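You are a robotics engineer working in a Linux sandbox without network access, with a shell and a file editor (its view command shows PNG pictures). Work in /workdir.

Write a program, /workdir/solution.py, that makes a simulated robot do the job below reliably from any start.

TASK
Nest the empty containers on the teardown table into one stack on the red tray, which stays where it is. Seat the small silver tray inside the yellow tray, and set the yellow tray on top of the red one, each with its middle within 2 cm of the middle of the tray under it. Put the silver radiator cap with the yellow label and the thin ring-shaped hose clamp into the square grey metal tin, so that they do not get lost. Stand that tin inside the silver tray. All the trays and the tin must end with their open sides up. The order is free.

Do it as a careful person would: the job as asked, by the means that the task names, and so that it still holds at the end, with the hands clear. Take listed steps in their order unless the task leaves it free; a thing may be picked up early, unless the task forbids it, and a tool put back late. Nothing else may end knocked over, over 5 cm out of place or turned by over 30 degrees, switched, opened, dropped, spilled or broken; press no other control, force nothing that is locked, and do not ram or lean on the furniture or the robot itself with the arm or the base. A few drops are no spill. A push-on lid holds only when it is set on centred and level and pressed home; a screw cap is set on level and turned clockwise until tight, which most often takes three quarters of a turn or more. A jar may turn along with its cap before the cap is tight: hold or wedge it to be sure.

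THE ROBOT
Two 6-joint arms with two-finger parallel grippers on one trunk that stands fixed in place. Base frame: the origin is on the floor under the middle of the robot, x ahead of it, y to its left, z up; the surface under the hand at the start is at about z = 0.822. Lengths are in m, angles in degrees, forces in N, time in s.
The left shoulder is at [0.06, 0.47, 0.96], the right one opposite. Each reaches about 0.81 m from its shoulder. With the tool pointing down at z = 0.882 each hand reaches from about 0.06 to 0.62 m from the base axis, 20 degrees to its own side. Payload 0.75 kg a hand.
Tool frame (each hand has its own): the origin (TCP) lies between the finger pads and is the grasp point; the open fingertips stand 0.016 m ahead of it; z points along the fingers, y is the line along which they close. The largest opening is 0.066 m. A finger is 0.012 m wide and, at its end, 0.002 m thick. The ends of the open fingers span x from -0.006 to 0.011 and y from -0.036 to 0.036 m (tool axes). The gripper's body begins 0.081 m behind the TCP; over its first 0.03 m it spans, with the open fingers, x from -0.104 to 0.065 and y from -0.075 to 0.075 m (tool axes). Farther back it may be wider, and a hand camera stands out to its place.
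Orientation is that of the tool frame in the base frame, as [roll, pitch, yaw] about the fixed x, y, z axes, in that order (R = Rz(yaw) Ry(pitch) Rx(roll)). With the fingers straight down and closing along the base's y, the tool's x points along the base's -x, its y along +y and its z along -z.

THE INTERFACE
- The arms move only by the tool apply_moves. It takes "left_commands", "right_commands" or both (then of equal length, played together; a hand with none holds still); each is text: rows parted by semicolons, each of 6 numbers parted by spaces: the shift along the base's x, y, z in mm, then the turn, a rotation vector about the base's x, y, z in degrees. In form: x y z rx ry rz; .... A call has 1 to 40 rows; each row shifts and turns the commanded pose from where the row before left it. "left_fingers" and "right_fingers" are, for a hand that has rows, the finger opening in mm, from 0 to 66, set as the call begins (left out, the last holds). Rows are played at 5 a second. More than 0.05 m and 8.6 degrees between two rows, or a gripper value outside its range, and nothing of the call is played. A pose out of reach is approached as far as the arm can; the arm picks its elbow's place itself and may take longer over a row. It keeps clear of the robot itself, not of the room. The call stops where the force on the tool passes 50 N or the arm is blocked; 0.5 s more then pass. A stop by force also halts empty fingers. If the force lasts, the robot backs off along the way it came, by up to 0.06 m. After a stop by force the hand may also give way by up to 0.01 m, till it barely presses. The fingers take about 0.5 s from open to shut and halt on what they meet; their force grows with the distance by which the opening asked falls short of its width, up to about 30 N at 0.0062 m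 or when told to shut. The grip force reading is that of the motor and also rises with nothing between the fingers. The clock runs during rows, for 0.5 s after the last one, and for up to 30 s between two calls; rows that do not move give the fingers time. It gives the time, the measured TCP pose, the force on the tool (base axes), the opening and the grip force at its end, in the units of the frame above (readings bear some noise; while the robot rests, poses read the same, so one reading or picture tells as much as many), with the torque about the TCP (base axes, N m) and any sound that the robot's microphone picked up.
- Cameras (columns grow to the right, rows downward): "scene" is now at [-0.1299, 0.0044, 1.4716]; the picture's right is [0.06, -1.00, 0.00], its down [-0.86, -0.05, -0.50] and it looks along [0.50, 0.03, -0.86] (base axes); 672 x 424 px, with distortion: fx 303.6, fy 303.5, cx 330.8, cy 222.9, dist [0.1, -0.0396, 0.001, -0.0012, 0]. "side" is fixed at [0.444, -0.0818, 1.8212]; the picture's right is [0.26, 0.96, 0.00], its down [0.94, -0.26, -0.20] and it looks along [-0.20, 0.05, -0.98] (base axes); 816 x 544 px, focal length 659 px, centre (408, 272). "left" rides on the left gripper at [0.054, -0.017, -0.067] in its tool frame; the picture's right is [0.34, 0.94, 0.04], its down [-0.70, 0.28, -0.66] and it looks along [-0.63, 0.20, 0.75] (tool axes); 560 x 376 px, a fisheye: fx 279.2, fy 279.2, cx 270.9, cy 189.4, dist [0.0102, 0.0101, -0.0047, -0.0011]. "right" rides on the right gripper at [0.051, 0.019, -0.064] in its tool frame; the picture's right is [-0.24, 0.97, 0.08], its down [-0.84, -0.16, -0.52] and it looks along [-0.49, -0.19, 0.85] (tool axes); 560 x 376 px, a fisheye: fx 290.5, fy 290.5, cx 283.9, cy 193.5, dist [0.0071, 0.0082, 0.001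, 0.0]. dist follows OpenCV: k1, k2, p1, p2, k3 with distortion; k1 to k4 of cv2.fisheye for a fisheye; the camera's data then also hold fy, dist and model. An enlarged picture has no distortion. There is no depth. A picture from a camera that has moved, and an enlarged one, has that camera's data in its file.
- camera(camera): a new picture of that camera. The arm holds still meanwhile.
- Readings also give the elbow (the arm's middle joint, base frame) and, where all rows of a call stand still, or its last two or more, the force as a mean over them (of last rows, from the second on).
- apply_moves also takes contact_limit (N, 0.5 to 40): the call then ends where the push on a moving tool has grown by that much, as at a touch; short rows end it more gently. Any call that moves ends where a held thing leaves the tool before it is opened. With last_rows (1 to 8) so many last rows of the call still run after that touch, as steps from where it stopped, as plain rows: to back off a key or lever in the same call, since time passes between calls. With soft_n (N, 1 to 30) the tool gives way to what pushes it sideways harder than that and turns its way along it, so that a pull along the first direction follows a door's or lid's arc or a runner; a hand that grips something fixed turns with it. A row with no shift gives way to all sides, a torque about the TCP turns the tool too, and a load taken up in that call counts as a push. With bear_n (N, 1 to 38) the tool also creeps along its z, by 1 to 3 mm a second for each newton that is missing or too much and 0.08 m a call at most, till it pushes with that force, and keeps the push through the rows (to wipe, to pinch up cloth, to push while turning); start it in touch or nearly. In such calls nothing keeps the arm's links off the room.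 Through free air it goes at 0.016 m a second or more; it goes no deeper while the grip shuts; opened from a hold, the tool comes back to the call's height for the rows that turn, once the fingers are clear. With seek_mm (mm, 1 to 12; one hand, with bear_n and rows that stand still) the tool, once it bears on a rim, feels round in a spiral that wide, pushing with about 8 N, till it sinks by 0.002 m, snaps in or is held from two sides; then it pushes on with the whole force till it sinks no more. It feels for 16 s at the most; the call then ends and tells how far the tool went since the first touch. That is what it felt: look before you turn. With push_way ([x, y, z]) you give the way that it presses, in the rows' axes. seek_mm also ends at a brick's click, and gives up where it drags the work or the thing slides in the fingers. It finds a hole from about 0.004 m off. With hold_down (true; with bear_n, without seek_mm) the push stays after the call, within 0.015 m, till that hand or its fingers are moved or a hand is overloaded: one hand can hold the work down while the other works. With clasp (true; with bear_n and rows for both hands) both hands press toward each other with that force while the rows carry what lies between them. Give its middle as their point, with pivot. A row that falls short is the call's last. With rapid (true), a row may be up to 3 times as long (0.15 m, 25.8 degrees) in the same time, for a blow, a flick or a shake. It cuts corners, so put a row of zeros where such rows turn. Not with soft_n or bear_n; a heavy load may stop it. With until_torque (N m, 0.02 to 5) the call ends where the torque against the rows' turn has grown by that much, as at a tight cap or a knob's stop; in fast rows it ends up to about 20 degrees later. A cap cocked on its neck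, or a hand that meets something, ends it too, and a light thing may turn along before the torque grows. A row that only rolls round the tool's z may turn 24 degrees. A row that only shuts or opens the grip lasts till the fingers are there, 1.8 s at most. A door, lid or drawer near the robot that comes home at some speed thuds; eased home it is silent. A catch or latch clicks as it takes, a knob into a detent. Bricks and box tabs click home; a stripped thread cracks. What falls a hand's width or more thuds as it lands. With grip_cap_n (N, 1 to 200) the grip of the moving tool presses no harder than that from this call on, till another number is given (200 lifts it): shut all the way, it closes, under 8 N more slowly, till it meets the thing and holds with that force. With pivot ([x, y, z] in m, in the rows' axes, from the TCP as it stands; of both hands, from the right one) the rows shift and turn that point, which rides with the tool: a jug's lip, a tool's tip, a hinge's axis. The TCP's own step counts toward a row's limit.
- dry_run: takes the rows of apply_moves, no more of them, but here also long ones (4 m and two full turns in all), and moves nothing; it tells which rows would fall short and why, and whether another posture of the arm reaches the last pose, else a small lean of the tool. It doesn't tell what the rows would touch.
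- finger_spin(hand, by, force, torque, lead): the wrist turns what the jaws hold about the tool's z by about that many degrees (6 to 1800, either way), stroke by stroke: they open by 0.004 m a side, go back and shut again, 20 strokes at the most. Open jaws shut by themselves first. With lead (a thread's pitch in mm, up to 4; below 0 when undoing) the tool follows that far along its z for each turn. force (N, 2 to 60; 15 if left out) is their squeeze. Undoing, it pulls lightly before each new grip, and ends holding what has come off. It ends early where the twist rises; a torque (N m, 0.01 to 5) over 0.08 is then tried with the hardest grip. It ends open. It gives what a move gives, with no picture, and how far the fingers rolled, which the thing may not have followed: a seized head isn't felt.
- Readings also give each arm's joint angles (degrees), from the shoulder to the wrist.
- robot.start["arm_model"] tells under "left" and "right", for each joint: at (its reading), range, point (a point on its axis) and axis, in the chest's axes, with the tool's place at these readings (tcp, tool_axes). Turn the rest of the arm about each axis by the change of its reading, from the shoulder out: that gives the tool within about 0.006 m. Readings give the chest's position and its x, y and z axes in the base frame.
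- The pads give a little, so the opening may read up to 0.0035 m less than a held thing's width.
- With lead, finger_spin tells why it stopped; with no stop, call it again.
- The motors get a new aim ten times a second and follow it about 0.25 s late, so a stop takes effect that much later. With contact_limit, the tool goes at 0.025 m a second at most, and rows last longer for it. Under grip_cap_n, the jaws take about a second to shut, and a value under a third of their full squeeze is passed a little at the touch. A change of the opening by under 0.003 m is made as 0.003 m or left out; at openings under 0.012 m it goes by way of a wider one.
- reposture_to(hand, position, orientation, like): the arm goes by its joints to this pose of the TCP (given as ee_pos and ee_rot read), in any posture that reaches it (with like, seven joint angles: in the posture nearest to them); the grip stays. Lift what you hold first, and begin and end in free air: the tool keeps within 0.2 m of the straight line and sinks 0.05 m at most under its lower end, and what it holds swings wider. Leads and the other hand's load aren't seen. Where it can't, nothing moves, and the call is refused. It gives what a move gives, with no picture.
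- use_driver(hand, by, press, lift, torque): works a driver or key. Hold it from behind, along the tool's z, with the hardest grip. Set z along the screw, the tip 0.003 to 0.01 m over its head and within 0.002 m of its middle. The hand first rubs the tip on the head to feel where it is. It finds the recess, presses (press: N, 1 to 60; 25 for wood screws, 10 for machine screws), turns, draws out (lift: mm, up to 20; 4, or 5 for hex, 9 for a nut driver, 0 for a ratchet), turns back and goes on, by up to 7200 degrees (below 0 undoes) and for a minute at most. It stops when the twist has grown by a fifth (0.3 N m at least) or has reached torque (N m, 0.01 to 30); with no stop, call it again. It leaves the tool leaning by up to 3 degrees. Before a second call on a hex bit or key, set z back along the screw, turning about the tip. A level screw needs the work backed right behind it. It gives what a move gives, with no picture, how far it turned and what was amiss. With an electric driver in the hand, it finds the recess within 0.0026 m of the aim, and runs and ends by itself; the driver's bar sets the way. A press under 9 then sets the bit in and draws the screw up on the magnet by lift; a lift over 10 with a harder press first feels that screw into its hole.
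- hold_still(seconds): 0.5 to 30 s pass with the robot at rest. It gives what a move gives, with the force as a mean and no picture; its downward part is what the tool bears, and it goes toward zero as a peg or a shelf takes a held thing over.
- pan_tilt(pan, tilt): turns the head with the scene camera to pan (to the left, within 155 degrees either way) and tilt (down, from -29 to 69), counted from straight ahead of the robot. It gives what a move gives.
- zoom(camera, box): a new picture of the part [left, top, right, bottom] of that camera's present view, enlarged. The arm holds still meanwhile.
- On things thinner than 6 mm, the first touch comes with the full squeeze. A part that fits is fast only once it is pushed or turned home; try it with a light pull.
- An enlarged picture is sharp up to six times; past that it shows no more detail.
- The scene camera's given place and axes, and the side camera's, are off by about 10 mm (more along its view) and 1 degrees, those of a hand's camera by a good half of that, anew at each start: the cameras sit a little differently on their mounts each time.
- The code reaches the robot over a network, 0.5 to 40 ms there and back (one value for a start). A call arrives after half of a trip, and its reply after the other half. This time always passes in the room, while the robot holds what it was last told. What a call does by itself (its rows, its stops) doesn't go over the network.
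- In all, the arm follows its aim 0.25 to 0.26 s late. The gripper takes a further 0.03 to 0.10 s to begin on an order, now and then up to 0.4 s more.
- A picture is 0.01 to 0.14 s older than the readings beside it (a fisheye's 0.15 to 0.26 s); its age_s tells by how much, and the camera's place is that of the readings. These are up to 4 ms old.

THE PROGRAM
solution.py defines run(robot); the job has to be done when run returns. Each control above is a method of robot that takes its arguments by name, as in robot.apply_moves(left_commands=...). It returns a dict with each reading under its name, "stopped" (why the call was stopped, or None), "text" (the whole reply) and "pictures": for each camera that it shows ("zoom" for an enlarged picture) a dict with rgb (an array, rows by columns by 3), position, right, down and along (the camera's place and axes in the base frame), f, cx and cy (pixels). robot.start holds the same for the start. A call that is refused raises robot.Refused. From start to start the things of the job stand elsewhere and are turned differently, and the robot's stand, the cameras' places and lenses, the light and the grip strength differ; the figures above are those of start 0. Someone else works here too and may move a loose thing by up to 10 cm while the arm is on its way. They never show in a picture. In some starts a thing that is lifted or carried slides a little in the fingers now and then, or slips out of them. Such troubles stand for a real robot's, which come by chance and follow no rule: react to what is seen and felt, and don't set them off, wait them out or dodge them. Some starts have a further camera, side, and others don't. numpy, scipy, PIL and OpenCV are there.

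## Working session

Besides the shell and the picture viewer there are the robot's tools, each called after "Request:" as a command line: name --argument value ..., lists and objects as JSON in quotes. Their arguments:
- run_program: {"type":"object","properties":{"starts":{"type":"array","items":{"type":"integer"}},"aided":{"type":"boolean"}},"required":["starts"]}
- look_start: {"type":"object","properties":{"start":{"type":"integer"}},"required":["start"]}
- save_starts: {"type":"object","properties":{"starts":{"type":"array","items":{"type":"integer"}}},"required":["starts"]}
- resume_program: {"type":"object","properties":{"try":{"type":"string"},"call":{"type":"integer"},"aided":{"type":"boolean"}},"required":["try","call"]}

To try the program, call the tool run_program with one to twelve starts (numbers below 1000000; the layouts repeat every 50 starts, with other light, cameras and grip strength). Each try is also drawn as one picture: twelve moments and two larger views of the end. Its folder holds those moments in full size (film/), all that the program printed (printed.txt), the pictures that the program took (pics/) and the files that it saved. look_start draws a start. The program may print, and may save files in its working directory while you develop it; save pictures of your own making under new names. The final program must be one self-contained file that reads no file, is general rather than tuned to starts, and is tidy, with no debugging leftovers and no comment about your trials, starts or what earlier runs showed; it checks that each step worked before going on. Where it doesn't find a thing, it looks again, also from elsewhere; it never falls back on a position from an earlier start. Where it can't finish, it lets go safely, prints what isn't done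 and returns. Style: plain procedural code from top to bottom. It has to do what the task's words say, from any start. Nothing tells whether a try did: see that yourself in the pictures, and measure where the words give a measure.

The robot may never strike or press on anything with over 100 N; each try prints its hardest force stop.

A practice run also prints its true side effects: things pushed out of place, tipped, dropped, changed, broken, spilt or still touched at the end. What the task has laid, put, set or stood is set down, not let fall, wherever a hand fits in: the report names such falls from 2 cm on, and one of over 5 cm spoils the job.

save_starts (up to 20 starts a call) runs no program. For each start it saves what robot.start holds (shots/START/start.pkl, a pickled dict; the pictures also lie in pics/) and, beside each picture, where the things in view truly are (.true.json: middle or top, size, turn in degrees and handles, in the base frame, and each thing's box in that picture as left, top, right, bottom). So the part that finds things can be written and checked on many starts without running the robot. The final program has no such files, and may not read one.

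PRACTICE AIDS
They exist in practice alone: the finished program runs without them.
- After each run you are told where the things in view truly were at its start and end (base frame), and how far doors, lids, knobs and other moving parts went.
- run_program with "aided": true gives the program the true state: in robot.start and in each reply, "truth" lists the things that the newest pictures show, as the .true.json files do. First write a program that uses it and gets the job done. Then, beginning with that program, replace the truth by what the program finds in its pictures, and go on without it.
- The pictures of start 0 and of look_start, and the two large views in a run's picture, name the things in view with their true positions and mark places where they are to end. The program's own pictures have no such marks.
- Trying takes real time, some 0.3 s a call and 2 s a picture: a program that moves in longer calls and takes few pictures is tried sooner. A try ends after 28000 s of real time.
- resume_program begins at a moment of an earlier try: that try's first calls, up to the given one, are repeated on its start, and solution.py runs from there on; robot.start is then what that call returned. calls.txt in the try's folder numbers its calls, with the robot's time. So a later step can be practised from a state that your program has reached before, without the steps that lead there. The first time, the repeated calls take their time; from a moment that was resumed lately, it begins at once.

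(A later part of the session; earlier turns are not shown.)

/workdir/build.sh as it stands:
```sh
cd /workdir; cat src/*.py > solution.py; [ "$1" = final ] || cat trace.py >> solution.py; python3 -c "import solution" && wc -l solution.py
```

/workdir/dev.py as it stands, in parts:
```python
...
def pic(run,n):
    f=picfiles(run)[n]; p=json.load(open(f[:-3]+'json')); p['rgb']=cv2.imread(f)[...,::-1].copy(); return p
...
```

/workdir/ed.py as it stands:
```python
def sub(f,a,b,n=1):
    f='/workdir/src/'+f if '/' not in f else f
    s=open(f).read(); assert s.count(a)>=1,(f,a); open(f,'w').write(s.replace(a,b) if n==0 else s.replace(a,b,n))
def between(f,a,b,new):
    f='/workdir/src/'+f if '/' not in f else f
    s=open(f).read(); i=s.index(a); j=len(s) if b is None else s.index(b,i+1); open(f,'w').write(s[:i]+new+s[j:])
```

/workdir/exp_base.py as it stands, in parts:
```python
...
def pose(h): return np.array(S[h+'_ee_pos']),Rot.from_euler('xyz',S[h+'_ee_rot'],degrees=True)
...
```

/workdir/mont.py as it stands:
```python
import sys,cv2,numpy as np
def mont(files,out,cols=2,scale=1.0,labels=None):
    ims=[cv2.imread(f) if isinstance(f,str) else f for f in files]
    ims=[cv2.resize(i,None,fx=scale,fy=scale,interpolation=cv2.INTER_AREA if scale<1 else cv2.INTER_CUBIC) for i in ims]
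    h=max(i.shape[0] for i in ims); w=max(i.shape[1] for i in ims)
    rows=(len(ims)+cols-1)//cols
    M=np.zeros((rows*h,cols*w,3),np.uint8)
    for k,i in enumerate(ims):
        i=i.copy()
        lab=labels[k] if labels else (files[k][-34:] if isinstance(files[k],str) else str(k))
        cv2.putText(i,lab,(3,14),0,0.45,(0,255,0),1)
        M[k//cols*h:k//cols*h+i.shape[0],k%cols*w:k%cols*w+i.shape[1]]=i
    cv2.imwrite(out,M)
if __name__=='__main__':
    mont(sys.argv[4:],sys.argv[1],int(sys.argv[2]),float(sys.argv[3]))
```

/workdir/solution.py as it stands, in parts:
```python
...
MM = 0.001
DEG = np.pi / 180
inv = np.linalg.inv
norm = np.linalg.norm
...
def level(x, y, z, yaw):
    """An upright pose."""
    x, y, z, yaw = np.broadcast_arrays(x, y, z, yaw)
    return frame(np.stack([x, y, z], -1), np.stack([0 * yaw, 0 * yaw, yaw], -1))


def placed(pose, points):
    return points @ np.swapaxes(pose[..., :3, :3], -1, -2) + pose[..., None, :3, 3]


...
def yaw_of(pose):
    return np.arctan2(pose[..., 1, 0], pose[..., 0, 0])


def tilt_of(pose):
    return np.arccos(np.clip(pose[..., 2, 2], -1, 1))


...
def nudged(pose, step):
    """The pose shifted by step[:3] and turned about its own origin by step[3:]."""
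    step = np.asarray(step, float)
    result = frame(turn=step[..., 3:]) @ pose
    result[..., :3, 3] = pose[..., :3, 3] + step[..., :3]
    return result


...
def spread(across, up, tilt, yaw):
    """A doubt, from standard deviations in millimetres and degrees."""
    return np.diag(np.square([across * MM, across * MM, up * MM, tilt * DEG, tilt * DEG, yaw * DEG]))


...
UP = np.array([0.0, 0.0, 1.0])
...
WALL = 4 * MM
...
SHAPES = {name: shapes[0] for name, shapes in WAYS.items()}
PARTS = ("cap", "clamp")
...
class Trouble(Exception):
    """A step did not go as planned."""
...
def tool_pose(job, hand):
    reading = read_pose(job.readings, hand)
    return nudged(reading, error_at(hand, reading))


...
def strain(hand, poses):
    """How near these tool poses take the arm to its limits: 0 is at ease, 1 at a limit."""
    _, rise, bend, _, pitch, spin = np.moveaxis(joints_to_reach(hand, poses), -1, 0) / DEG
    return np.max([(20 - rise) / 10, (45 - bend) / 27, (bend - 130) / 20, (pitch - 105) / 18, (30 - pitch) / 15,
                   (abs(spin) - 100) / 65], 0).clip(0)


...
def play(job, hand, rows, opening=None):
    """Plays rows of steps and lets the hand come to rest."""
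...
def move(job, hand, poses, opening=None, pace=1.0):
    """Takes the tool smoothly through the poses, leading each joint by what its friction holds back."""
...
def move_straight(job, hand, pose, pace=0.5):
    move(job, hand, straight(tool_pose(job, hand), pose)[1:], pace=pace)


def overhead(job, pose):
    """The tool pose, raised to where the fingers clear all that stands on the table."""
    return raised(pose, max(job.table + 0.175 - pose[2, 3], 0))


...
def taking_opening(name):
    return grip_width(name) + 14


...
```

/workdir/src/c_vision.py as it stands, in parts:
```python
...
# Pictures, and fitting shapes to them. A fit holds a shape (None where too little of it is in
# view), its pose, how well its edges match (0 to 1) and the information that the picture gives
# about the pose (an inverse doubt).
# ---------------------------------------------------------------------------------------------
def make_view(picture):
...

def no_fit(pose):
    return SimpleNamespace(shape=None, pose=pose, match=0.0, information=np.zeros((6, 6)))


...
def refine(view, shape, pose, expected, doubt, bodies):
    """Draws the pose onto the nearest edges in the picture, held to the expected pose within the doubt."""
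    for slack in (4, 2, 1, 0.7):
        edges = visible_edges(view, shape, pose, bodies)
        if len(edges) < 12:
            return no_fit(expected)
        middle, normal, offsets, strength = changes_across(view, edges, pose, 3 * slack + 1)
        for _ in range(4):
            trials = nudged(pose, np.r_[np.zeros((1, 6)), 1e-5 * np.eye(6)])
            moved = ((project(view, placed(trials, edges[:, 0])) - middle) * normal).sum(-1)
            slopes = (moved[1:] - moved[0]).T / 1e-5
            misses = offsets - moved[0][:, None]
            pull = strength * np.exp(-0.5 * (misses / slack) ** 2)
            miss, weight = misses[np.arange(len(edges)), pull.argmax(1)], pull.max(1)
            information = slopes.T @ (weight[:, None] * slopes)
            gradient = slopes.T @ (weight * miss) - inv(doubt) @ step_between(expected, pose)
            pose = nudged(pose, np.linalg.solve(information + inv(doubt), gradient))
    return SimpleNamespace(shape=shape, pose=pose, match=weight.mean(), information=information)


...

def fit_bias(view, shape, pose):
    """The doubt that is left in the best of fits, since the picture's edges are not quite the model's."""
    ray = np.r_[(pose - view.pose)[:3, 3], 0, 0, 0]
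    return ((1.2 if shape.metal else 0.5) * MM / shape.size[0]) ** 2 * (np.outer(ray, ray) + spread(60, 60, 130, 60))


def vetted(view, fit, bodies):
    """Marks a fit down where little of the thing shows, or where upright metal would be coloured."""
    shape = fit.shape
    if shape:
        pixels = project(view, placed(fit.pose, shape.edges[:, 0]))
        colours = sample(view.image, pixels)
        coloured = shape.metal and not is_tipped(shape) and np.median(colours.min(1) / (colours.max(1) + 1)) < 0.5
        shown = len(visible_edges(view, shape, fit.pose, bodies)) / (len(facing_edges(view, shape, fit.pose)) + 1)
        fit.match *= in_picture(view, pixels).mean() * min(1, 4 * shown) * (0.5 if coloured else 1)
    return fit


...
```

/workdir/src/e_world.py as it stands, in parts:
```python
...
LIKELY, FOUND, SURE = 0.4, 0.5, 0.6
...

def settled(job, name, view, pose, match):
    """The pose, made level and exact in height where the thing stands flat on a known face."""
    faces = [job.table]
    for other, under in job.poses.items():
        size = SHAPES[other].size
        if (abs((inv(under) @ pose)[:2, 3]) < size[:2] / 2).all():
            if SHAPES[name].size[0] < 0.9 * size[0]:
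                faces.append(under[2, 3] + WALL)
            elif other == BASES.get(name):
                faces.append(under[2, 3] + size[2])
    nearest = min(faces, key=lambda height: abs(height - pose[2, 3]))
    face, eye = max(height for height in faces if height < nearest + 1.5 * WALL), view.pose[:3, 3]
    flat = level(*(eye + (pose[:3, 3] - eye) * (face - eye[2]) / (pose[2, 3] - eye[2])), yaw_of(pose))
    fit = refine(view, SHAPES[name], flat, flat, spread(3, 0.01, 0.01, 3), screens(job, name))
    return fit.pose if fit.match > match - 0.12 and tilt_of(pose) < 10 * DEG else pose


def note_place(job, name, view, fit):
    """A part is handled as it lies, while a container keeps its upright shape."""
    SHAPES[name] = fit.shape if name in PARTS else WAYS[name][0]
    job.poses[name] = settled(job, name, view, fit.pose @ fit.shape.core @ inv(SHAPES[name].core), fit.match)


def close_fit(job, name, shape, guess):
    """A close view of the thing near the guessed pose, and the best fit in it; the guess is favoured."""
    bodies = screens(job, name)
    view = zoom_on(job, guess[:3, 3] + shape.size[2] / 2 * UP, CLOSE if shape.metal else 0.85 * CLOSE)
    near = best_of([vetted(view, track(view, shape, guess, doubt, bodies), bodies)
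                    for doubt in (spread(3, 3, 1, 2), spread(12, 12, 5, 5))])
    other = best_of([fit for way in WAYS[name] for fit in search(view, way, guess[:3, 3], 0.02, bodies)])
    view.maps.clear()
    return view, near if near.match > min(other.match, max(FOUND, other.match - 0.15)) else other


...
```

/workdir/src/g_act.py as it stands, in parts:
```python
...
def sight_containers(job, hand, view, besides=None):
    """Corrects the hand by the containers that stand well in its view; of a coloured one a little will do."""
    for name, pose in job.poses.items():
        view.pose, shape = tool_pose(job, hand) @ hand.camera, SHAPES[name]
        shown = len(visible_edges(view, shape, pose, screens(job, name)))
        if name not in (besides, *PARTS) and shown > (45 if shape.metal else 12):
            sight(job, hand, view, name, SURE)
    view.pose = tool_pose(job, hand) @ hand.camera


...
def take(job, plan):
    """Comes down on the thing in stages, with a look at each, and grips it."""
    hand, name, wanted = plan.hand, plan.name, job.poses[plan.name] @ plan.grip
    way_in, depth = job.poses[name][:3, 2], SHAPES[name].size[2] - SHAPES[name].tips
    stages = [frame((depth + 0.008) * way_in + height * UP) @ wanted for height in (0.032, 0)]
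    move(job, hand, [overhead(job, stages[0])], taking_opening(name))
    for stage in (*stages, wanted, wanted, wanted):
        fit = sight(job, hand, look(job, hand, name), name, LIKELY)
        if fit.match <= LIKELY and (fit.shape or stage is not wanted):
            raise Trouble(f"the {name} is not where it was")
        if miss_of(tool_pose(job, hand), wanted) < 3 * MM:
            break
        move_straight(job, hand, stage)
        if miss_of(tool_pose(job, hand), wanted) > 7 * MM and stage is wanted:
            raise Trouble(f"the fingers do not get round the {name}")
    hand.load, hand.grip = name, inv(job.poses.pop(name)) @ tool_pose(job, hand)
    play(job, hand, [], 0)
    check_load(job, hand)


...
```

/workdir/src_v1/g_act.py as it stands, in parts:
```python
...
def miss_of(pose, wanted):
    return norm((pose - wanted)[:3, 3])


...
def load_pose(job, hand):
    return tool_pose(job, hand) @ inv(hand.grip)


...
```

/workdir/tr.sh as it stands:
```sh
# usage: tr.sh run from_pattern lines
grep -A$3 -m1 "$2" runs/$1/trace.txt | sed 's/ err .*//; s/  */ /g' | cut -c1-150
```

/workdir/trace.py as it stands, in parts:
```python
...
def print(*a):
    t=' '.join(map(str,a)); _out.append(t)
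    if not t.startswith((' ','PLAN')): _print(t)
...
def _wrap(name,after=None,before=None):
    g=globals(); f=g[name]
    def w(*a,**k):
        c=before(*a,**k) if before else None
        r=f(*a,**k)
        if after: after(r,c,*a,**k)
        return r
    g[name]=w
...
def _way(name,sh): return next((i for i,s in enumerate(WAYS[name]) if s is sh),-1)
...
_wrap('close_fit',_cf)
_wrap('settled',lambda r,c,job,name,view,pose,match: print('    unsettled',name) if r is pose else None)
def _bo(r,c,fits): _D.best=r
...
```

```bash
cd /workdir && python3 - <<'EOF'
import sys; sys.path.insert(0,'/workdir')
from ed import *
between('c_vision.py','def fit_bias','def vetted','''def fit_bias(view, shape, pose):
    """The doubt that is left in the best of fits: most of all in how far away a shining thing is."""
    ray = np.r_[(pose - view.pose)[:3, 3], 0, 0, 0]
    ray *= norm(ray) / 0.25
    return ((1.2 if shape.metal else 0.4) * MM / shape.size[0]) ** 2 * (np.outer(ray, ray) + spread(60, 60, 130, 60))


''')
sub('c_vision.py',"        if len(edges) < 12:","        if len(edges) < shape.least_edges:")
sub('c_vision.py',"    if len(edges) < 12:","    if len(edges) < shape.least_edges:")
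sub('c_vision.py',"shape.least_edges","least_edges(shape)",0)
sub('c_vision.py',"def no_fit(pose):","def least_edges(shape):\n    return 12 if shape.metal else 6\n\n\ndef no_fit(pose):")
sub('c_vision.py',"match=0.0,","match=0.0, support=0.0,")
sub('c_vision.py',"match=weight.mean(),","match=weight.mean(), support=weight.sum(),")
sub('c_vision.py','''its pose, how well its edges match (0 to 1) and the information that the picture gives
# about the pose (an inverse doubt).''','''its pose, how well its edges match (0 to 1), how many of them support it, and the
# information that the picture gives about the pose (an inverse doubt).''')
sub('g_act.py',"shown > (45 if shape.metal else 12)","shown > (45 if shape.metal else 6)")
sub('e_world.py',"    return view, near if near.match > min(other.match, max(FOUND, other.match - 0.15)) else other",
"    better = other.match > near.match and (other.support > near.support or near.match <= FOUND)\n    return view, other if better else near")
between('e_world.py','    nearest = min(faces','def note_place','''    nearest = min(faces, key=lambda height: abs(height - pose[2, 3]))
    if not SHAPES[name].metal or tilt_of(pose) > 6 * DEG or abs(nearest - pose[2, 3]) > 0.025:
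        return pose
    face, height = max(height for height in faces if height < nearest + 1.5 * WALL), SHAPES[name].size[2]
    eye = view.pose[:3, 3]
    ray = pose[:3, 3] + height * pose[:3, 2] - eye
    return level(*(eye + ray * (face + height - eye[2]) / ray[2] - height * UP), yaw_of(pose))


''')
sub('e_world.py','''def settled(job, name, view, pose, match):
    """The pose, made level and exact in height where the thing stands flat on a known face."""''','''def settled(job, name, view, pose):
    """The pose, made level and exact in height where a metal thing stands flat on a known face."""''')
sub('e_world.py',"@ inv(SHAPES[name].core), fit.match)","@ inv(SHAPES[name].core))")
sub('/workdir/trace.py',"view,pose,match: print('    unsettled',name) if r is pose","view,pose: print('    unsettled',name) if r is pose and SHAPES[name].metal")
sub('g_act.py','''    move(job, hand, [overhead(job, stages[0])], taking_opening(name))
''','''    tolerance = (3 if name in PARTS else 4.5) * MM
    move(job, hand, [overhead(job, stages[0])], taking_opening(name))
''')
sub('g_act.py',"wanted) < 3 * MM:","wanted) < tolerance:")
sub('g_act.py',"if miss_of(tool_pose(job, hand), wanted) > 7 * MM and stage is wanted:","if stage is wanted and miss_of(tool_pose(job, hand), wanted) > 2.5 * tolerance:")
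sub('/workdir/build.sh','python3 -c','[ -n "$1" -a -f "$1" ] && cat $1 >> solution.py; python3 -c')
EOF
cat > inj_parts.py <<'EOF'

# practice test of the recovery: lets parts go on the way
_bring=bring; _cnt={}; _rng=None
def bring(job,plan):
    global _rng
    if _rng is None: _rng=np.random.default_rng(int(abs(job.robot.start['left_ee_pos'][0])*1e4))
    k=_cnt[plan.name]=_cnt.get(plan.name,0)+1; hand=plan.hand
    if plan.name not in PARTS: raise KeyError('end of test')
    if k<=3:
        p=load_pose(job,hand); a=_rng.uniform(0,2*np.pi); t=_rng.uniform(20,45)*DEG
        q=nudged(p,np.r_[(plan.goal-p)[:2,3]*_rng.uniform(0,0.45),0,0,0,0])
        for _ in range(30):
            a=_rng.uniform(0,2*np.pi); r=nudged(q,[0,0,0.005,t*np.cos(a),t*np.sin(a),0])
            if strain(hand,r@hand.grip)<0.9: break
        move_straight(job,hand,r@hand.grip,0.7); play(job,hand,[],60); play(job,hand,[],0)
        raise Trouble('TEST DROP '+plan.name)
    return _bring(job,plan)
def _np(r,c,job,name,view,fit):
    t=_D.T.get(name)
    if name in PARTS and t: print('  noted',name,'w%d m%.2f'%(_way(name,fit.shape),fit.match),(placed(job.poses[name],SHAPES[name].size[None]*UP/2)[0]-job.poses['red tray'][:3,3]-np.array(t['centre'])+_D.T['red tray']['centre']-0.02*UP)/MM,'true',t['centre'],t['tilt'])
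_wrap('note_place',_np)
EOF
sh build.sh inj_parts.py
```

```text
1378 solution.py
```

Request:
run_program --starts '[1,3,5,7,16,17]' --aided true

```text
start 1: the program ran to its end; ended at 687 s after 210 calls; force stops 0; side effects: low bit on the floor; sorted clamp on the floor; sort tray is still touched; picture: runs/010_start1/film.png
truly, at the start (base frame, m): bolt tray middle [0.351, 0.022, 0.826], turned -89.0 degrees; sorting tray middle [0.496, 0.112, 0.832], turned -86.0 degrees; parts tray middle [0.496, -0.112, 0.832], turned 91.0 degrees; radiator cap middle [0.322, -0.26, 0.825], turned -102.0 degrees; screw tin middle [0.532, -0.303, 0.847], turned 158.0 degrees; hose clamp middle [0.349, -0.103, 0.818], turned 24.0 degrees; fitted oil filter middle [0.673, -0.242, 0.903], turned -96.0 degrees
truly, at the end (base frame, m): bolt tray middle [0.351, 0.022, 0.826], turned -89.0 degrees; sorting tray middle [0.496, 0.11, 0.957], turned -87.0 degrees; parts tray middle [0.499, -0.112, 0.832], turned 92.0 degrees; radiator cap middle [0.244, -0.28, 0.004], turned 159.0 degrees; screw tin middle [0.532, -0.303, 0.847], turned 158.0 degrees; hose clamp middle [-0.308, -0.292, -0.002], turned -98.0 degrees; maxi fuse middle [0.596, 0.343, 0.817], turned -138.0 degrees; piston tray middle [0.659, 0.174, 0.827], turned -95.0 degrees; valve spring middle [0.58, 0.42, 0.838], turned -125.0 degrees; rocker arm middle [0.607, 0.496, 0.823], turned -117.0 degrees; lube brush middle [0.8, 0.255, 0.819], turned -111.0 degrees; camshaft middle [0.32, -0.808, 0.837], turned -92.0 degrees; relay middle [0.779, 0.376, 0.831], turned 110.0 degrees; coolant tank cap middle [0.747, -0.057, 0.934], turned -120.0 degrees; wiring harness middle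 [0.369, -0.846, 0.85], turned -91.0 degrees; coolant tank middle [0.762, -0.031, 0.868], turned -120.0 degrees
TEST DROP cap
the cap is not between the fingers
the cap is not where it was
the cap is not where it was
the cap is not where it was
the cap is not where it was
the cap is not where it was
TEST DROP clamp
the clamp is not between the fingers
TEST DROP clamp
the clamp is not between the fingers
CRASH Traceback (most recent call last):
  File "solution.py", line 1353, in run
    try: _run(_Rec(robot))
         ~~~~^^^^^^^^^^^^^
  File "solution.py", line 1271, in run
    transfer(job, plan)
    ~~~~~~~~^^^^^^^^^^^
  File "solution.py", line 1161, in transfer
    plan = deliver(job, plan, start)
  File "solution.py", line 1117, in deliver
    bring(job, plan)
    ~~~~~^^^^^^^^^^^
  File "solution.py", line 1365, in bring
    if plan.name not in PARTS: raise KeyError('end of test')
                               ^^^^^^^^^^^^^^^^^^^^^^^^^^^^^
KeyError: 'end of test'

calls 210 pictures 119 cpu 400

start 3: the program ran to its end; ended at 478 s after 169 calls; force stops 0; side effects: sort tray is still touched; sorted clamp was dropped, not set down; picture: runs/010_start3/film.png
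truly, at the start (base frame, m): bolt tray middle [0.344, 0.199, 0.835], turned -92.0 degrees; sorting tray middle [0.482, 0.217, 0.841], turned -92.0 degrees; parts tray middle [0.465, -0.1, 0.841], turned -119.0 degrees; radiator cap middle [0.336, -0.343, 0.833], turned -172.0 degrees; screw tin middle [0.473, -0.337, 0.856], turned -77.0 degrees; hose clamp middle [0.328, -0.077, 0.827], turned 168.0 degrees; fitted oil filter middle [0.627, -0.228, 0.911], turned -132.0 degrees
truly, at the end (base frame, m): bolt tray middle [0.344, 0.199, 0.835], turned -92.0 degrees; sorting tray middle [0.477, 0.216, 0.904], turned -92.0 degrees; parts tray middle [0.468, -0.099, 0.841], turned -117.0 degrees; radiator cap middle [0.515, -0.269, 0.837], turned 173.0 degrees; screw tin middle [0.474, -0.338, 0.856], turned -78.0 degrees; hose clamp middle [0.036, -0.173, 0.052], turned -46.0 degrees; maxi fuse middle [0.633, 0.359, 0.825], turned -80.0 degrees; valve spring middle [0.575, 0.466, 0.847], turned -172.0 degrees; piston tray middle [0.629, 0.22, 0.836], turned -91.0 degrees; relay middle [0.631, 0.448, 0.839], turned 163.0 degrees; valve spring middle [0.698, 0.393, 0.847], turned -73.0 degrees; rocker arm middle [0.578, 0.547, 0.831], turned -116.0 degrees; flange bolt middle [0.647, 0.526, 0.827], turned -26.0 degrees; lube brush middle [0.757, 0.263, 0.827], turned -106.0 degrees; flange bolt middle [0.628, 0.582, 0.827], turned -176.0 degrees; camshaft middle [0.303, -0.76, 0.845], turned -91.0 degrees
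the cap is not where it was
TEST DROP cap
the cap is not between the fingers
no plan for cap
TEST DROP clamp
the clamp is not between the fingers
no plan for cap
TEST DROP clamp
the clamp is not between the fingers
no plan for cap
no plan for clamp
stopped in row 10 (left hand): the held thing left the tool; the commanded pose is now the measured one
no plan for cap
no plan for clamp
CRASH Traceback (most recent call last):
  File "solution.py", line 1353, in run
    try: _run(_Rec(robot))
         ~~~~^^^^^^^^^^^^^
  File "solution.py", line 1271, in run
    transfer(job, plan)
    ~~~~~~~~^^^^^^^^^^^
  File "solution.py", line 1161, in transfer
    plan = deliver(job, plan, start)
  File "solution.py", line 1117, in deliver
    bring(job, plan)
    ~~~~~^^^^^^^^^^^
  File "solution.py", line 1365, in bring
    if plan.name not in PARTS: raise KeyError('end of test')
                               ^^^^^^^^^^^^^^^^^^^^^^^^^^^^^
KeyError: 'end of test'

calls 169 pictures 105 cpu 370

start 5: the program ran to its end; ended at 547 s after 208 calls; force stops 0; side effects: low bit on the floor; sort tray is still touched; picture: runs/010_start5/film.png
truly, at the start (base frame, m): bolt tray middle [0.324, 0.153, 0.84], turned -85.0 degrees; sorting tray middle [0.44, 0.344, 0.846], turned -104.0 degrees; parts tray middle [0.475, -0.029, 0.846], turned -85.0 degrees; radiator cap middle [0.344, -0.226, 0.838], turned 128.0 degrees; screw tin middle [0.552, -0.196, 0.861], turned 111.0 degrees; hose clamp middle [0.344, -0.095, 0.832], turned 165.0 degrees
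truly, at the end (base frame, m): bolt tray middle [0.324, 0.153, 0.84], turned -85.0 degrees; sorting tray middle [0.439, 0.346, 0.913], turned -104.0 degrees; parts tray middle [0.475, -0.028, 0.846], turned -85.0 degrees; radiator cap middle [0.167, -0.612, 0.018], turned 155.0 degrees; screw tin middle [0.552, -0.194, 0.861], turned 112.0 degrees; hose clamp middle [0.563, -0.176, 0.837], turned 111.0 degrees; valve spring middle [0.564, 0.546, 0.852], turned -152.0 degrees; relay middle [0.605, 0.495, 0.844], turned 159.0 degrees; maxi fuse middle [0.616, 0.431, 0.83], turned -95.0 degrees; rocker arm middle [0.537, 0.604, 0.836], turned -110.0 degrees; socket middle [0.64, 0.508, 0.845], turned 84.0 degrees; flange bolt middle [0.596, 0.589, 0.832], turned -51.0 degrees; valve spring middle [0.672, 0.464, 0.852], turned -67.0 degrees; piston tray middle [0.619, 0.284, 0.841], turned -85.0 degrees; flange bolt middle [0.583, 0.644, 0.832], turned -171.0 degrees; relay middle [0.689, 0.551, 0.844], turned 148.0 degrees
TEST DROP cap
the cap is not between the fingers
TEST DROP cap
the cap is not between the fingers
TEST DROP clamp
the clamp is not between the fingers
TEST DROP clamp
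the clamp is not between the fingers
TEST DROP clamp
the clamp is not between the fingers
CRASH Traceback (most recent call last):
  File "solution.py", line 1353, in run
    try: _run(_Rec(robot))
         ~~~~^^^^^^^^^^^^^
  File "solution.py", line 1271, in run
    transfer(job, plan)
    ~~~~~~~~^^^^^^^^^^^
  File "solution.py", line 1161, in transfer
    plan = deliver(job, plan, start)
  File "solution.py", line 1117, in deliver
    bring(job, plan)
    ~~~~~^^^^^^^^^^^
  File "solution.py", line 1365, in bring
    if plan.name not in PARTS: raise KeyError('end of test')
                               ^^^^^^^^^^^^^^^^^^^^^^^^^^^^^
KeyError: 'end of test'

calls 208 pictures 110 cpu 281

start 7: the program ran to its end; ended at 1216 s after 296 calls; force stops 0; side effects: low bit on the floor; sort tray is still touched; picture: runs/010_start7/film.png
truly, at the start (base frame, m): bolt tray middle [0.375, 0.127, 0.839], turned -86.0 degrees; sorting tray middle [0.516, 0.235, 0.845], turned -88.0 degrees; parts tray middle [0.541, -0.054, 0.845], turned 106.0 degrees; radiator cap middle [0.423, -0.293, 0.838], turned -94.0 degrees; screw tin middle [0.54, -0.225, 0.86], turned -170.0 degrees; hose clamp middle [0.373, -0.105, 0.831], turned 88.0 degrees; fitted oil filter middle [0.721, -0.17, 0.916], turned -89.0 degrees
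truly, at the end (base frame, m): bolt tray middle [0.375, 0.127, 0.839], turned -86.0 degrees; sorting tray middle [0.51, 0.234, 0.932], turned -89.0 degrees; parts tray middle [0.541, -0.054, 0.845], turned 106.0 degrees; radiator cap middle [0.257, -0.211, 0.017], turned -107.0 degrees; screw tin middle [0.54, -0.225, 0.86], turned -170.0 degrees; hose clamp middle [0.369, -0.006, 0.831], turned 79.0 degrees; piston tray middle [0.664, 0.261, 0.84], turned -88.0 degrees; maxi fuse middle [0.58, 0.44, 0.83], turned -121.0 degrees; valve spring middle [0.577, 0.514, 0.851], turned -130.0 degrees; valve spring middle [0.692, 0.426, 0.851], turned -64.0 degrees; camshaft middle [0.394, -0.735, 0.85], turned -88.0 degrees; relay middle [0.639, 0.496, 0.844], turned 163.0 degrees; socket middle [0.692, 0.487, 0.844], turned 58.0 degrees; lube brush middle [0.78, 0.335, 0.832], turned -85.0 degrees; wiring harness middle [0.446, -0.77, 0.863], turned -88.0 degrees; rocker arm middle [0.594, 0.585, 0.836], turned -113.0 degrees
TEST DROP cap
the cap is not between the fingers
TEST DROP cap
the cap is not between the fingers
no plan for cap
the clamp is not where it was
the cap is not where it was
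no plan for cap
the clamp is not where it was
no plan for cap
the clamp is not where it was
no plan for cap
the clamp is not where it was
no plan for cap
the clamp is not where it was
no plan for cap
the clamp is not where it was
no plan for cap
stopped in row 11 (left hand): the held thing left the tool; the commanded pose is now the measured one
no plan for cap
CRASH Traceback (most recent call last):
  File "solution.py", line 1353, in run
    try: _run(_Rec(robot))
         ~~~~^^^^^^^^^^^^^
  File "solution.py", line 1271, in run
    transfer(job, plan)
    ~~~~~~~~^^^^^^^^^^^
  File "solution.py", line 1161, in transfer
    plan = deliver(job, plan, start)
  File "solution.py", line 1117, in deliver
    bring(job, plan)
    ~~~~~^^^^^^^^^^^
  File "solution.py", line 1365, in bring
    if plan.name not in PARTS: raise KeyError('end of test')
                               ^^^^^^^^^^^^^^^^^^^^^^^^^^^^^
KeyError: 'end of test'

calls 296 pictures 175 cpu 1909

start 16: the program ran to its end; ended at 746 s after 256 calls; force stops 0; side effects: low bit on the floor; sort tray is still touched; picture: runs/010_start16/film.png
truly, at the start (base frame, m): bolt tray middle [0.327, 0.181, 0.833], turned -82.0 degrees; sorting tray middle [0.47, 0.243, 0.839], turned -90.0 degrees; parts tray middle [0.509, -0.079, 0.839], turned -89.0 degrees; radiator cap middle [0.366, -0.161, 0.832], turned 1.0 degrees; screw tin middle [0.422, -0.266, 0.854], turned 173.0 degrees; hose clamp middle [0.334, 0.011, 0.825], turned 115.0 degrees; fitted oil filter middle [0.684, -0.185, 0.909], turned -101.0 degrees
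truly, at the end (base frame, m): bolt tray middle [0.327, 0.181, 0.833], turned -82.0 degrees; sorting tray middle [0.469, 0.245, 0.908], turned -90.0 degrees; parts tray middle [0.509, -0.079, 0.839], turned -89.0 degrees; radiator cap middle [0.2, -0.572, 0.015], turned 107.0 degrees; screw tin middle [0.422, -0.266, 0.854], turned 171.0 degrees; hose clamp middle [0.418, -0.264, 0.829], turned 155.0 degrees; valve spring middle [0.521, 0.44, 0.845], turned -139.0 degrees; relay middle [0.615, 0.441, 0.837], turned 157.0 degrees; piston tray middle [0.623, 0.23, 0.834], turned -87.0 degrees; rocker arm middle [0.545, 0.547, 0.829], turned -100.0 degrees; flange bolt middle [0.606, 0.523, 0.825], turned -91.0 degrees; valve spring middle [0.704, 0.421, 0.845], turned -43.0 degrees; relay middle [0.717, 0.482, 0.837], turned 64.0 degrees; flange bolt middle [0.598, 0.591, 0.825], turned -173.0 degrees; lube brush middle [0.746, 0.29, 0.825], turned -77.0 degrees; camshaft middle [0.36, -0.769, 0.843], turned -87.0 degrees
the cap is not where it was
TEST DROP cap
the cap is not between the fingers
no plan for cap
TEST DROP clamp
the clamp is not between the fingers
the cap is not where it was
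the cap is not where it was
the cap is not where it was
the cap is not where it was
TEST DROP clamp
the clamp is not between the fingers
TEST DROP clamp
the clamp is not between the fingers
CRASH Traceback (most recent call last):
  File "solution.py", line 1353, in run
    try: _run(_Rec(robot))
         ~~~~^^^^^^^^^^^^^
  File "solution.py", line 1271, in run
    transfer(job, plan)
    ~~~~~~~~^^^^^^^^^^^
  File "solution.py", line 1161, in transfer
    plan = deliver(job, plan, start)
  File "solution.py", line 1117, in deliver
    bring(job, plan)
    ~~~~~^^^^^^^^^^^
  File "solution.py", line 1365, in bring
    if plan.name not in PARTS: raise KeyError('end of test')
                               ^^^^^^^^^^^^^^^^^^^^^^^^^^^^^
KeyError: 'end of test'

calls 256 pictures 148 cpu 378

start 17: the program ran to its end; ended at 611 s after 231 calls; force stops 0; side effects: low bit on the floor; sort tray is still touched; picture: runs/010_start17/film.png
truly, at the start (base frame, m): bolt tray middle [0.322, 0.087, 0.836], turned -81.0 degrees; sorting tray middle [0.451, 0.22, 0.842], turned -80.0 degrees; parts tray middle [0.484, -0.155, 0.842], turned -54.0 degrees; radiator cap middle [0.339, -0.314, 0.835], turned 38.0 degrees; screw tin middle [0.515, -0.353, 0.857], turned 17.0 degrees; hose clamp middle [0.323, -0.087, 0.828], turned 68.0 degrees; fitted oil filter middle [0.672, -0.143, 0.912], turned -72.0 degrees; oil filter housing middle [0.672, -0.143, 0.845], turned -72.0 degrees
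truly, at the end (base frame, m): bolt tray middle [0.322, 0.087, 0.836], turned -81.0 degrees; sorting tray middle [0.452, 0.217, 0.91], turned -80.0 degrees; parts tray middle [0.486, -0.153, 0.842], turned -54.0 degrees; radiator cap middle [-0.134, -1.235, 0.015], turned -166.0 degrees; screw tin middle [0.514, -0.353, 0.857], turned 14.0 degrees; hose clamp middle [0.514, -0.351, 0.832], turned -22.0 degrees; piston tray middle [0.613, 0.234, 0.837], turned -87.0 degrees; maxi fuse middle [0.53, 0.363, 0.826], turned -139.0 degrees; coolant tank middle [0.772, 0.083, 0.878], turned -84.0 degrees; coolant tank cap middle [0.775, 0.053, 0.943], turned -84.0 degrees; camshaft middle [0.353, -0.765, 0.846], turned -87.0 degrees; fitted oil filter middle [0.672, -0.143, 0.912], turned -72.0 degrees; relay middle [0.604, 0.422, 0.84], turned 121.0 degrees; oil filter housing middle [0.672, -0.143, 0.845], turned -72.0 degrees; valve spring middle [0.517, 0.452, 0.848], turned 144.0 degrees; valve spring middle [0.671, 0.39, 0.848], turned -54.0 degrees
TEST DROP cap
the cap is not between the fingers
the cap is not where it was
no plan for cap
TEST DROP clamp
the clamp is not between the fingers
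no plan for cap
TEST DROP clamp
the clamp is not between the fingers
no plan for cap
TEST DROP clamp
the clamp is not between the fingers
the cap is not where it was
no plan for cap
the cap is not where it was
the cap is not where it was
no plan for cap
CRASH Traceback (most recent call last):
  File "solution.py", line 1353, in run
    try: _run(_Rec(robot))
         ~~~~^^^^^^^^^^^^^
  File "solution.py", line 1271, in run
    transfer(job, plan)
    ~~~~~~~~^^^^^^^^^^^
  File "solution.py", line 1161, in transfer
    plan = deliver(job, plan, start)
  File "solution.py", line 1117, in deliver
    bring(job, plan)
    ~~~~~^^^^^^^^^^^
  File "solution.py", line 1365, in bring
    if plan.name not in PARTS: raise KeyError('end of test')
                               ^^^^^^^^^^^^^^^^^^^^^^^^^^^^^
KeyError: 'end of test'

calls 231 pictures 142 cpu 431
```

```bash
cd /workdir && for s in 1 3 5 7 16 17; do echo == $s; grep -B3 "noted\|TEST\|in tin" runs/010_start$s/trace.txt | grep "noted\|TEST\|in tin\|fit c" | awk '/fit c/{n=$1; next} {k=$0; sub(/m0\.[0-9]* \[[^]]*\]/,"",k); if(!(k in S) || /TEST/){S[k]=1; print n,$0}}' | sed 's/  */ /g; s/noted//' | cut -c1-100; done
```

```text
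== 1
 TEST DROP cap
#32  clamp w0 m0.77 [-4.0 -0.5 -0.0] true [0.349, -0.103, 0.818] 0
#46  cap w4 m0.57 [122.1 312.1 877.1] true [0.244, -0.28, 0.004] 175
#57  cap w3 m0.58 [115.3 300.6 886.2] true [0.244, -0.28, 0.004] 175
#103 TEST DROP clamp
#131  clamp w0 m0.74 [ 3.9 -3.0 -0.2] true [0.363, -0.164, 0.818] 180
#132 TEST DROP clamp
== 3
#16  clamp w0 m0.79 [3.0 1.1 0.0] true [0.328, -0.077, 0.827] 0
#17  cap w0 m0.68 [-3.5 1.6 1.0] true [0.336, -0.343, 0.833] 0
#36  cap w0 m0.71 [-2.8 1.4 1.0] true [0.389, -0.268, 0.833] 0
#36 TEST DROP cap
#68  cap w3 m0.81 [-212.2 464.3 -16.8] true [0.515, -0.269, 0.837] 62
#68 TEST DROP clamp
#96  clamp w0 m0.76 [ 3.0 4.7 -0.0] true [0.328, -0.052, 0.827] 0
#97 TEST DROP clamp
#134  clamp w2 m0.59 [480.1 293.6 772.2] true [0.036, -0.173, 0.052] 0
== 5
 TEST DROP cap
#35  clamp w0 m0.85 [ 3.9 -2.6 0.0] true [0.344, -0.095, 0.832] 0
#40  cap w0 m0.72 [ 1.8 -1.6 1.0] true [0.404, -0.182, 0.838] 0
#40 TEST DROP cap
#64  cap w3 m0.56 [375.1 379.7 818.7] true [0.167, -0.612, 0.018] 0
#64 TEST DROP clamp
#111  clamp w0 m0.72 [ 2.9 1.1 -0.0] true [0.376, -0.101, 0.832] 180
#111 TEST DROP clamp
#139  clamp w0 m0.79 [ 3.8 -4.1 0.0] true [0.38, -0.133, 0.832] 0
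#139 TEST DROP clamp
#167  clamp w0 m0.78 [ 1.1 -4.6 0.0] true [0.377, -0.333, 0.832] 0
#167 #191 in tin clamp m0.62 w0 True
== 7
#16  clamp w0 m0.81 [-0.7 -3.5 -0.0] true [0.373, -0.105, 0.831] 0
#17  cap w0 m0.73 [-1.2 -0.8 -0.0] true [0.423, -0.293, 0.838] 0
#17 TEST DROP cap
#48  cap w0 m0.72 [-0.1 -0.3 -0.1] true [0.452, -0.263, 0.838] 0
#48 TEST DROP cap
#70  cap w3 m0.56 [111.6 401.4 812.0] true [0.257, -0.211, 0.017] 175
#120  clamp w0 m0.80 [-1.3 -3.9 -0.0] true [0.369, -0.006, 0.831] 0
#120  cap w1 m0.51 [111.5 202.5 820.7] true [0.257, -0.211, 0.017] 175
#160  clamp w3 m0.83 [-5.4 -3.7 4.5] true [0.369, -0.006, 0.831] 0
== 16
#16  clamp w0 m0.73 [ 0.5 -6.9 -0.0] true [0.334, 0.011, 0.825] 0
#17  cap w0 m0.77 [ 3.1 -3.0 -0.0] true [0.366, -0.161, 0.832] 0
#38  cap w0 m0.73 [ 0.8 -3.6 -0.1] true [0.332, -0.072, 0.832] 0
#38 TEST DROP cap
#62  cap w4 m0.53 [242.9 567.8 822.5] true [0.2, -0.572, 0.015] 62
#62 TEST DROP clamp
#109  clamp w0 m0.74 [-1.0 0.3 -0.1] true [0.378, -0.066, 0.825] 180
#110  cap w2 m0.64 [239.4 544.0 828.3] true [0.2, -0.572, 0.015] 62
#155 TEST DROP clamp
#183  clamp w0 m0.75 [ 0.6 0.8 -0.1] true [0.382, -0.109, 0.825] 180
#184 TEST DROP clamp
#212  clamp w0 m0.73 [ 7.5 -3.6 -0.1] true [0.302, -0.219, 0.825] 180
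#213 #238 in tin clamp m0.61 w1 True
== 17
 TEST DROP cap
#36  clamp w0 m0.79 [-4.2 -3.4 -0.0] true [0.323, -0.087, 0.828] 0
#36  cap w4 m0.59 [ 562.9 1036.8 831.4] true [-0.134, -1.235, 0.015] 0
#78  cap w2 m0.55 [753.5 635.5 923.8] true [-0.134, -1.235, 0.015] 0
#78 TEST DROP clamp
#105  clamp w0 m0.79 [ 3.7 -1.0 -0.0] true [0.336, -0.211, 0.828] 0
#106 TEST DROP clamp
#132  clamp w0 m0.77 [ 3.0 -2.8 0.0] true [0.346, -0.307, 0.828] 180
#133 TEST DROP clamp
#159  clamp w0 m0.78 [-4.5 0.3 -0.1] true [0.375, -0.283, 0.828] 180
#171 #195 in tin clamp m0.60 w0 True
```

```bash
cd /workdir && cat > t13.py <<'EOF'
from dev import *
ims=[];labs=[]
for s in (1,3,5,7,16,17):
    run=f'010_start{s}'; L=pickle.load(open(f'runs/{run}/log.pkl','rb')); seen=[]
    for x in L['fits']:
        if x['kind']=='close' and x['name'] in PARTS and x['match']>0.48 and x['n']>20 and L['rec'][x['n']-1][0]=='zoom':
            if any(miss_of(x['pose'],p)<0.01 for p in seen): continue
            seen.append(x['pose']); m,r=x['px']
            if x['name']=='clamp' and x['match']>0.7 and len(m)>55: continue
            im=cv2.resize(pic(run,x['n'])['rgb'][...,::-1],None,fx=2,fy=2,interpolation=cv2.INTER_CUBIC)
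            for a,b in zip(m-0.4*r,m+0.4*r): cv2.line(im,tuple((a*32+8).astype(int)),tuple((b*32+8).astype(int)),(0,255,0),1,cv2.LINE_AA,4)
            c=(m.mean(0)*2).astype(int); im=cv2.copyMakeBorder(im,120,120,120,120,0); ims.append(im[c[1]:c[1]+240,c[0]:c[0]+240]); labs.append('%d #%d %s %.2f n%d'%(s,x['n'],x['name'],x['match'],len(m)))
mont(ims,'v/a.png',8,1,labs)
EOF
python3 t13.py; sh tr.sh 010_start7 "PLAN clamp" 10;  grep "sight clamp" runs/010_start7/trace.txt | cut -c1-80; grep "sight cap" runs/010_start*/trace.txt | awk '{print $4,$5,$6}' | tr '\n' ';'
```

```text
PLAN clamp right -> tin lean 7 cost 8.7 carry 102 grip [ 2.4 0.0 19.4] goal [ 542.9 -226.0 878.2] yaw 55 237s
 #109 move right [113.9 472.7 -97.8] miss [-2.9 0.2 -9.5 -0.8 0.9 -0.4] strain 0.00
 #110 sight red tr m0.89 n65 ok [ 4.4 5.0 4.4 0.3 2.5 -0.9]
 #110 sight yellow m0.90 n73 ok [ 0.5 0.1 0.3 -0.1 0.1 -0.0]
 #110 sight silver m0.59 n115 NO [0.0 0.0 0.0 0.0 0.0 0.0]
 #110 sight clamp m0.75 n70 ok [ 0.1 -0.1 -0.2 0.0 -0.0 0.0]
 #111 move right [ -2.1 -5.3 -101.5] miss [ 0.2 -1.3 1.9 0.3 -0.2 0.5] strain 0.00
 #112 sight red tr m0.88 n40 ok [-0.4 1.0 0.1 -0.3 0.0 -0.6]
 #112 sight yellow m0.89 n71 ok [ 0.4 -0.8 -0.5 0.3 -0.1 0.2]
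 #112 sight silver m0.57 n115 NO [0.0 0.0 0.0 0.0 0.0 0.0]
 #112 sight clamp m0.05 n70 NO [0.0 0.0 0.0 0.0 0.0 0.0]
    #110 sight clamp  m0.75 n70 ok [ 0.1 -0.1 -0.2  0.0 -0.0  0.0] err [ 1.9  1.
    #112 sight clamp  m0.05 n70 NO [0.0 0.0 0.0 0.0 0.0 0.0] err [ 1.9  2.1 11.8
    #202 sight clamp  m0.20 n71 NO [0.0 0.0 0.0 0.0 0.0 0.0] err [-0.9 -0.7 11.4
    #221 sight clamp  m0.29 n59 NO [0.0 0.0 0.0 0.0 0.0 0.0] err [ 3.2 -0.1 11.7
    #232 sight clamp  m0.24 n64 NO [0.0 0.0 0.0 0.0 0.0 0.0] err [ 0.2 -0.9 10.9
    #244 sight clamp  m0.32 n61 NO [0.0 0.0 0.0 0.0 0.0 0.0] err [ 3.3 -0.3 11.6
    #255 sight clamp  m0.23 n64 NO [0.0 0.0 0.0 0.0 0.0 0.0] err [-0.0 -0.7 10.5
cap m0.73 n72;cap m0.75 n68;cap m0.71 n68;cap m0.72 n65;cap m0.11 n78;cap m0.13 n75;cap m0.13 n78;cap m0.07 n80;cap m0.10 n76;cap m0.74 n69;cap m0.04 n66;cap m0.76 n72;cap m0.77 n65;cap m0.71 n64;cap m0.69 n63;cap m0.12 n72;cap m0.11 n72;cap m0.10 n74;cap m0.11 n75;cap m0.75 n72;cap m0.73 n69;cap m0.69 n67;cap m0.65 n65;cap m0.08 n76;cap m0.25 n77;cap m0.30 n35;cap m0.25 n76;cap m0.76 n71;cap m0.02 n68;cap m0.74 n71;cap m0.74 n66;cap m0.73 n66;cap m0.74 n67;cap m0.78 n69;cap m0.69 n69;cap m0.67 n67;cap m0.63 n68;cap m0.78 n72;cap m0.80 n65;cap m0.75 n65;cap m0.75 n63;cap m0.80 n52;cap m0.73 n66;cap m0.67 n68;cap m0.63 n70;cap m0.82 n35;cap m0.73 n67;cap m0.75 n71;cap m0.70 n70;cap m0.42 n60;cap m0.40 n55;
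```

View /workdir/v/a.png

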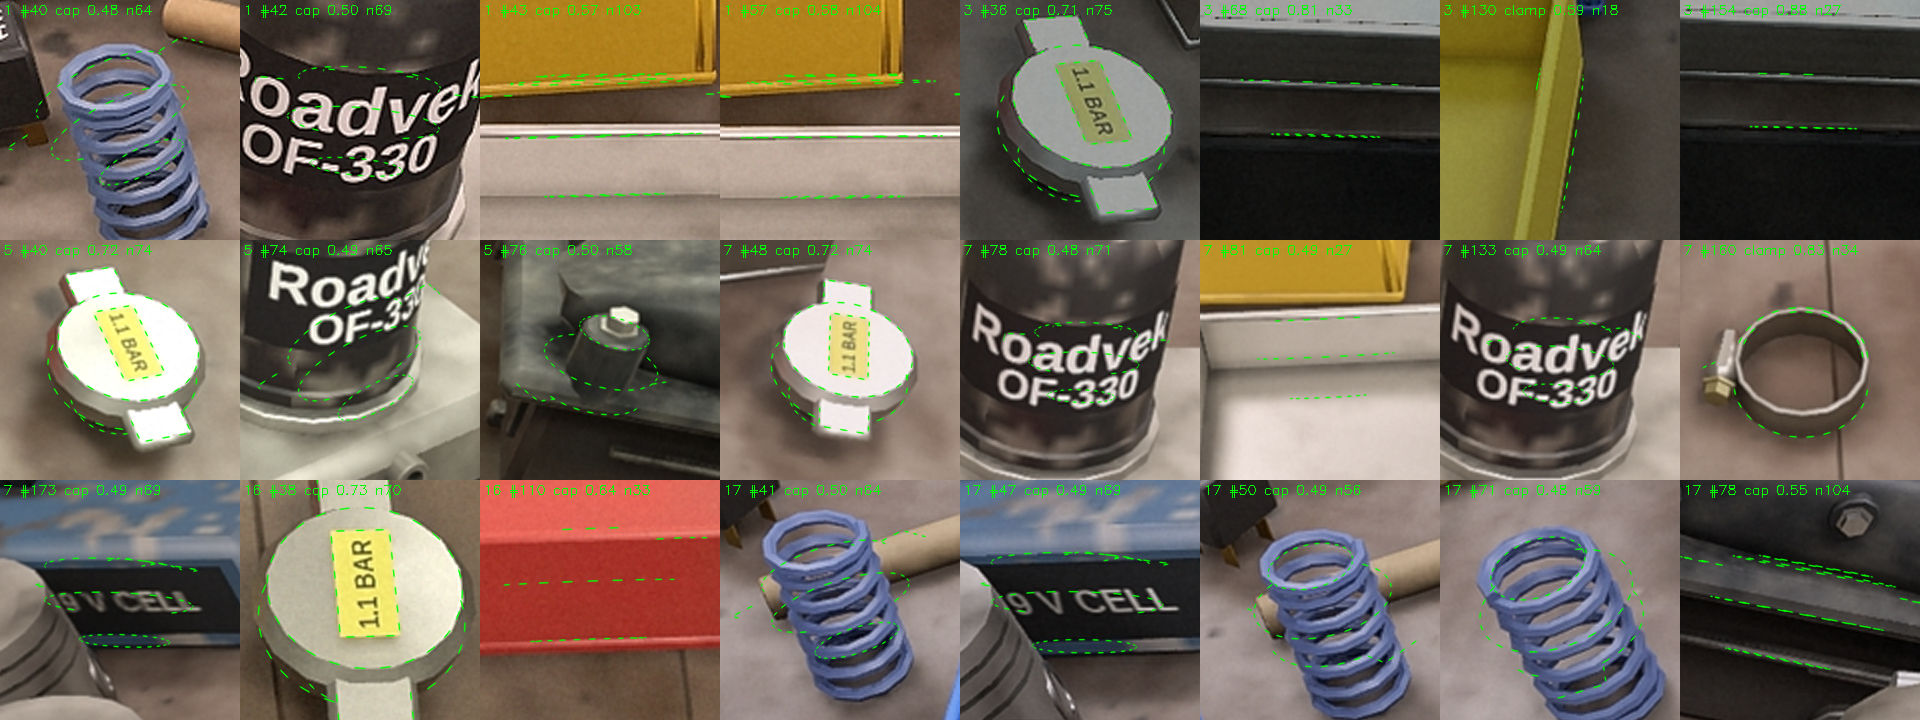

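```bash
cd /workdir && cat > t14.py <<'EOF'
from dev import *
ims=[]
for s in (3,16,17):
    run=f'010_start{s}'; L=pickle.load(open(f'runs/{run}/log.pkl','rb'))
    W=[(i,a['box']) for i,(k,a,o) in enumerate(L['rec'],1) if k=='zoom' and a['box'][2]-a['box'][0]>200]
    print(s,W[:6])
    a,b=make_view(pic(run,W[4][0])),make_view(pic(run,W[-2][0]))
    d=abs(cv2.GaussianBlur(a.image-b.image,(0,0),2)).max(2); print(np.percentile(d,[50,90,99]))
    ims+=[np.uint8(a.image[...,::-1]),np.uint8(b.image[...,::-1]),cv2.cvtColor(np.uint8(np.where(d>12,255,d*8)),cv2.COLOR_GRAY2BGR)]
mont(ims,'v/a.png',3,0.75)
EOF
python3 t14.py
```

```text
3 [(7, [100, 130, 358, 293]), (8, [314, 130, 572, 293]), (9, [198, 130, 457, 293]), (20, [100, 130, 358, 293]), (21, [313, 131, 572, 294]), (22, [198, 131, 457, 294])]
[ 0.7  2.6 36.2]
16 [(7, [78, 116, 337, 279]), (8, [333, 116, 591, 279]), (9, [195, 116, 454, 279]), (20, [77, 113, 336, 276]), (21, [334, 115, 592, 278]), (22, [195, 114, 454, 277])]
[ 1.1  2.4 54.4]
17 [(6, [101, 129, 359, 292]), (7, [314, 129, 573, 292]), (8, [199, 129, 458, 292]), (38, [99, 125, 358, 288]), (39, [315, 126, 574, 289]), (40, [199, 126, 458, 289])]
[ 0.6  1.5 32.4]
```

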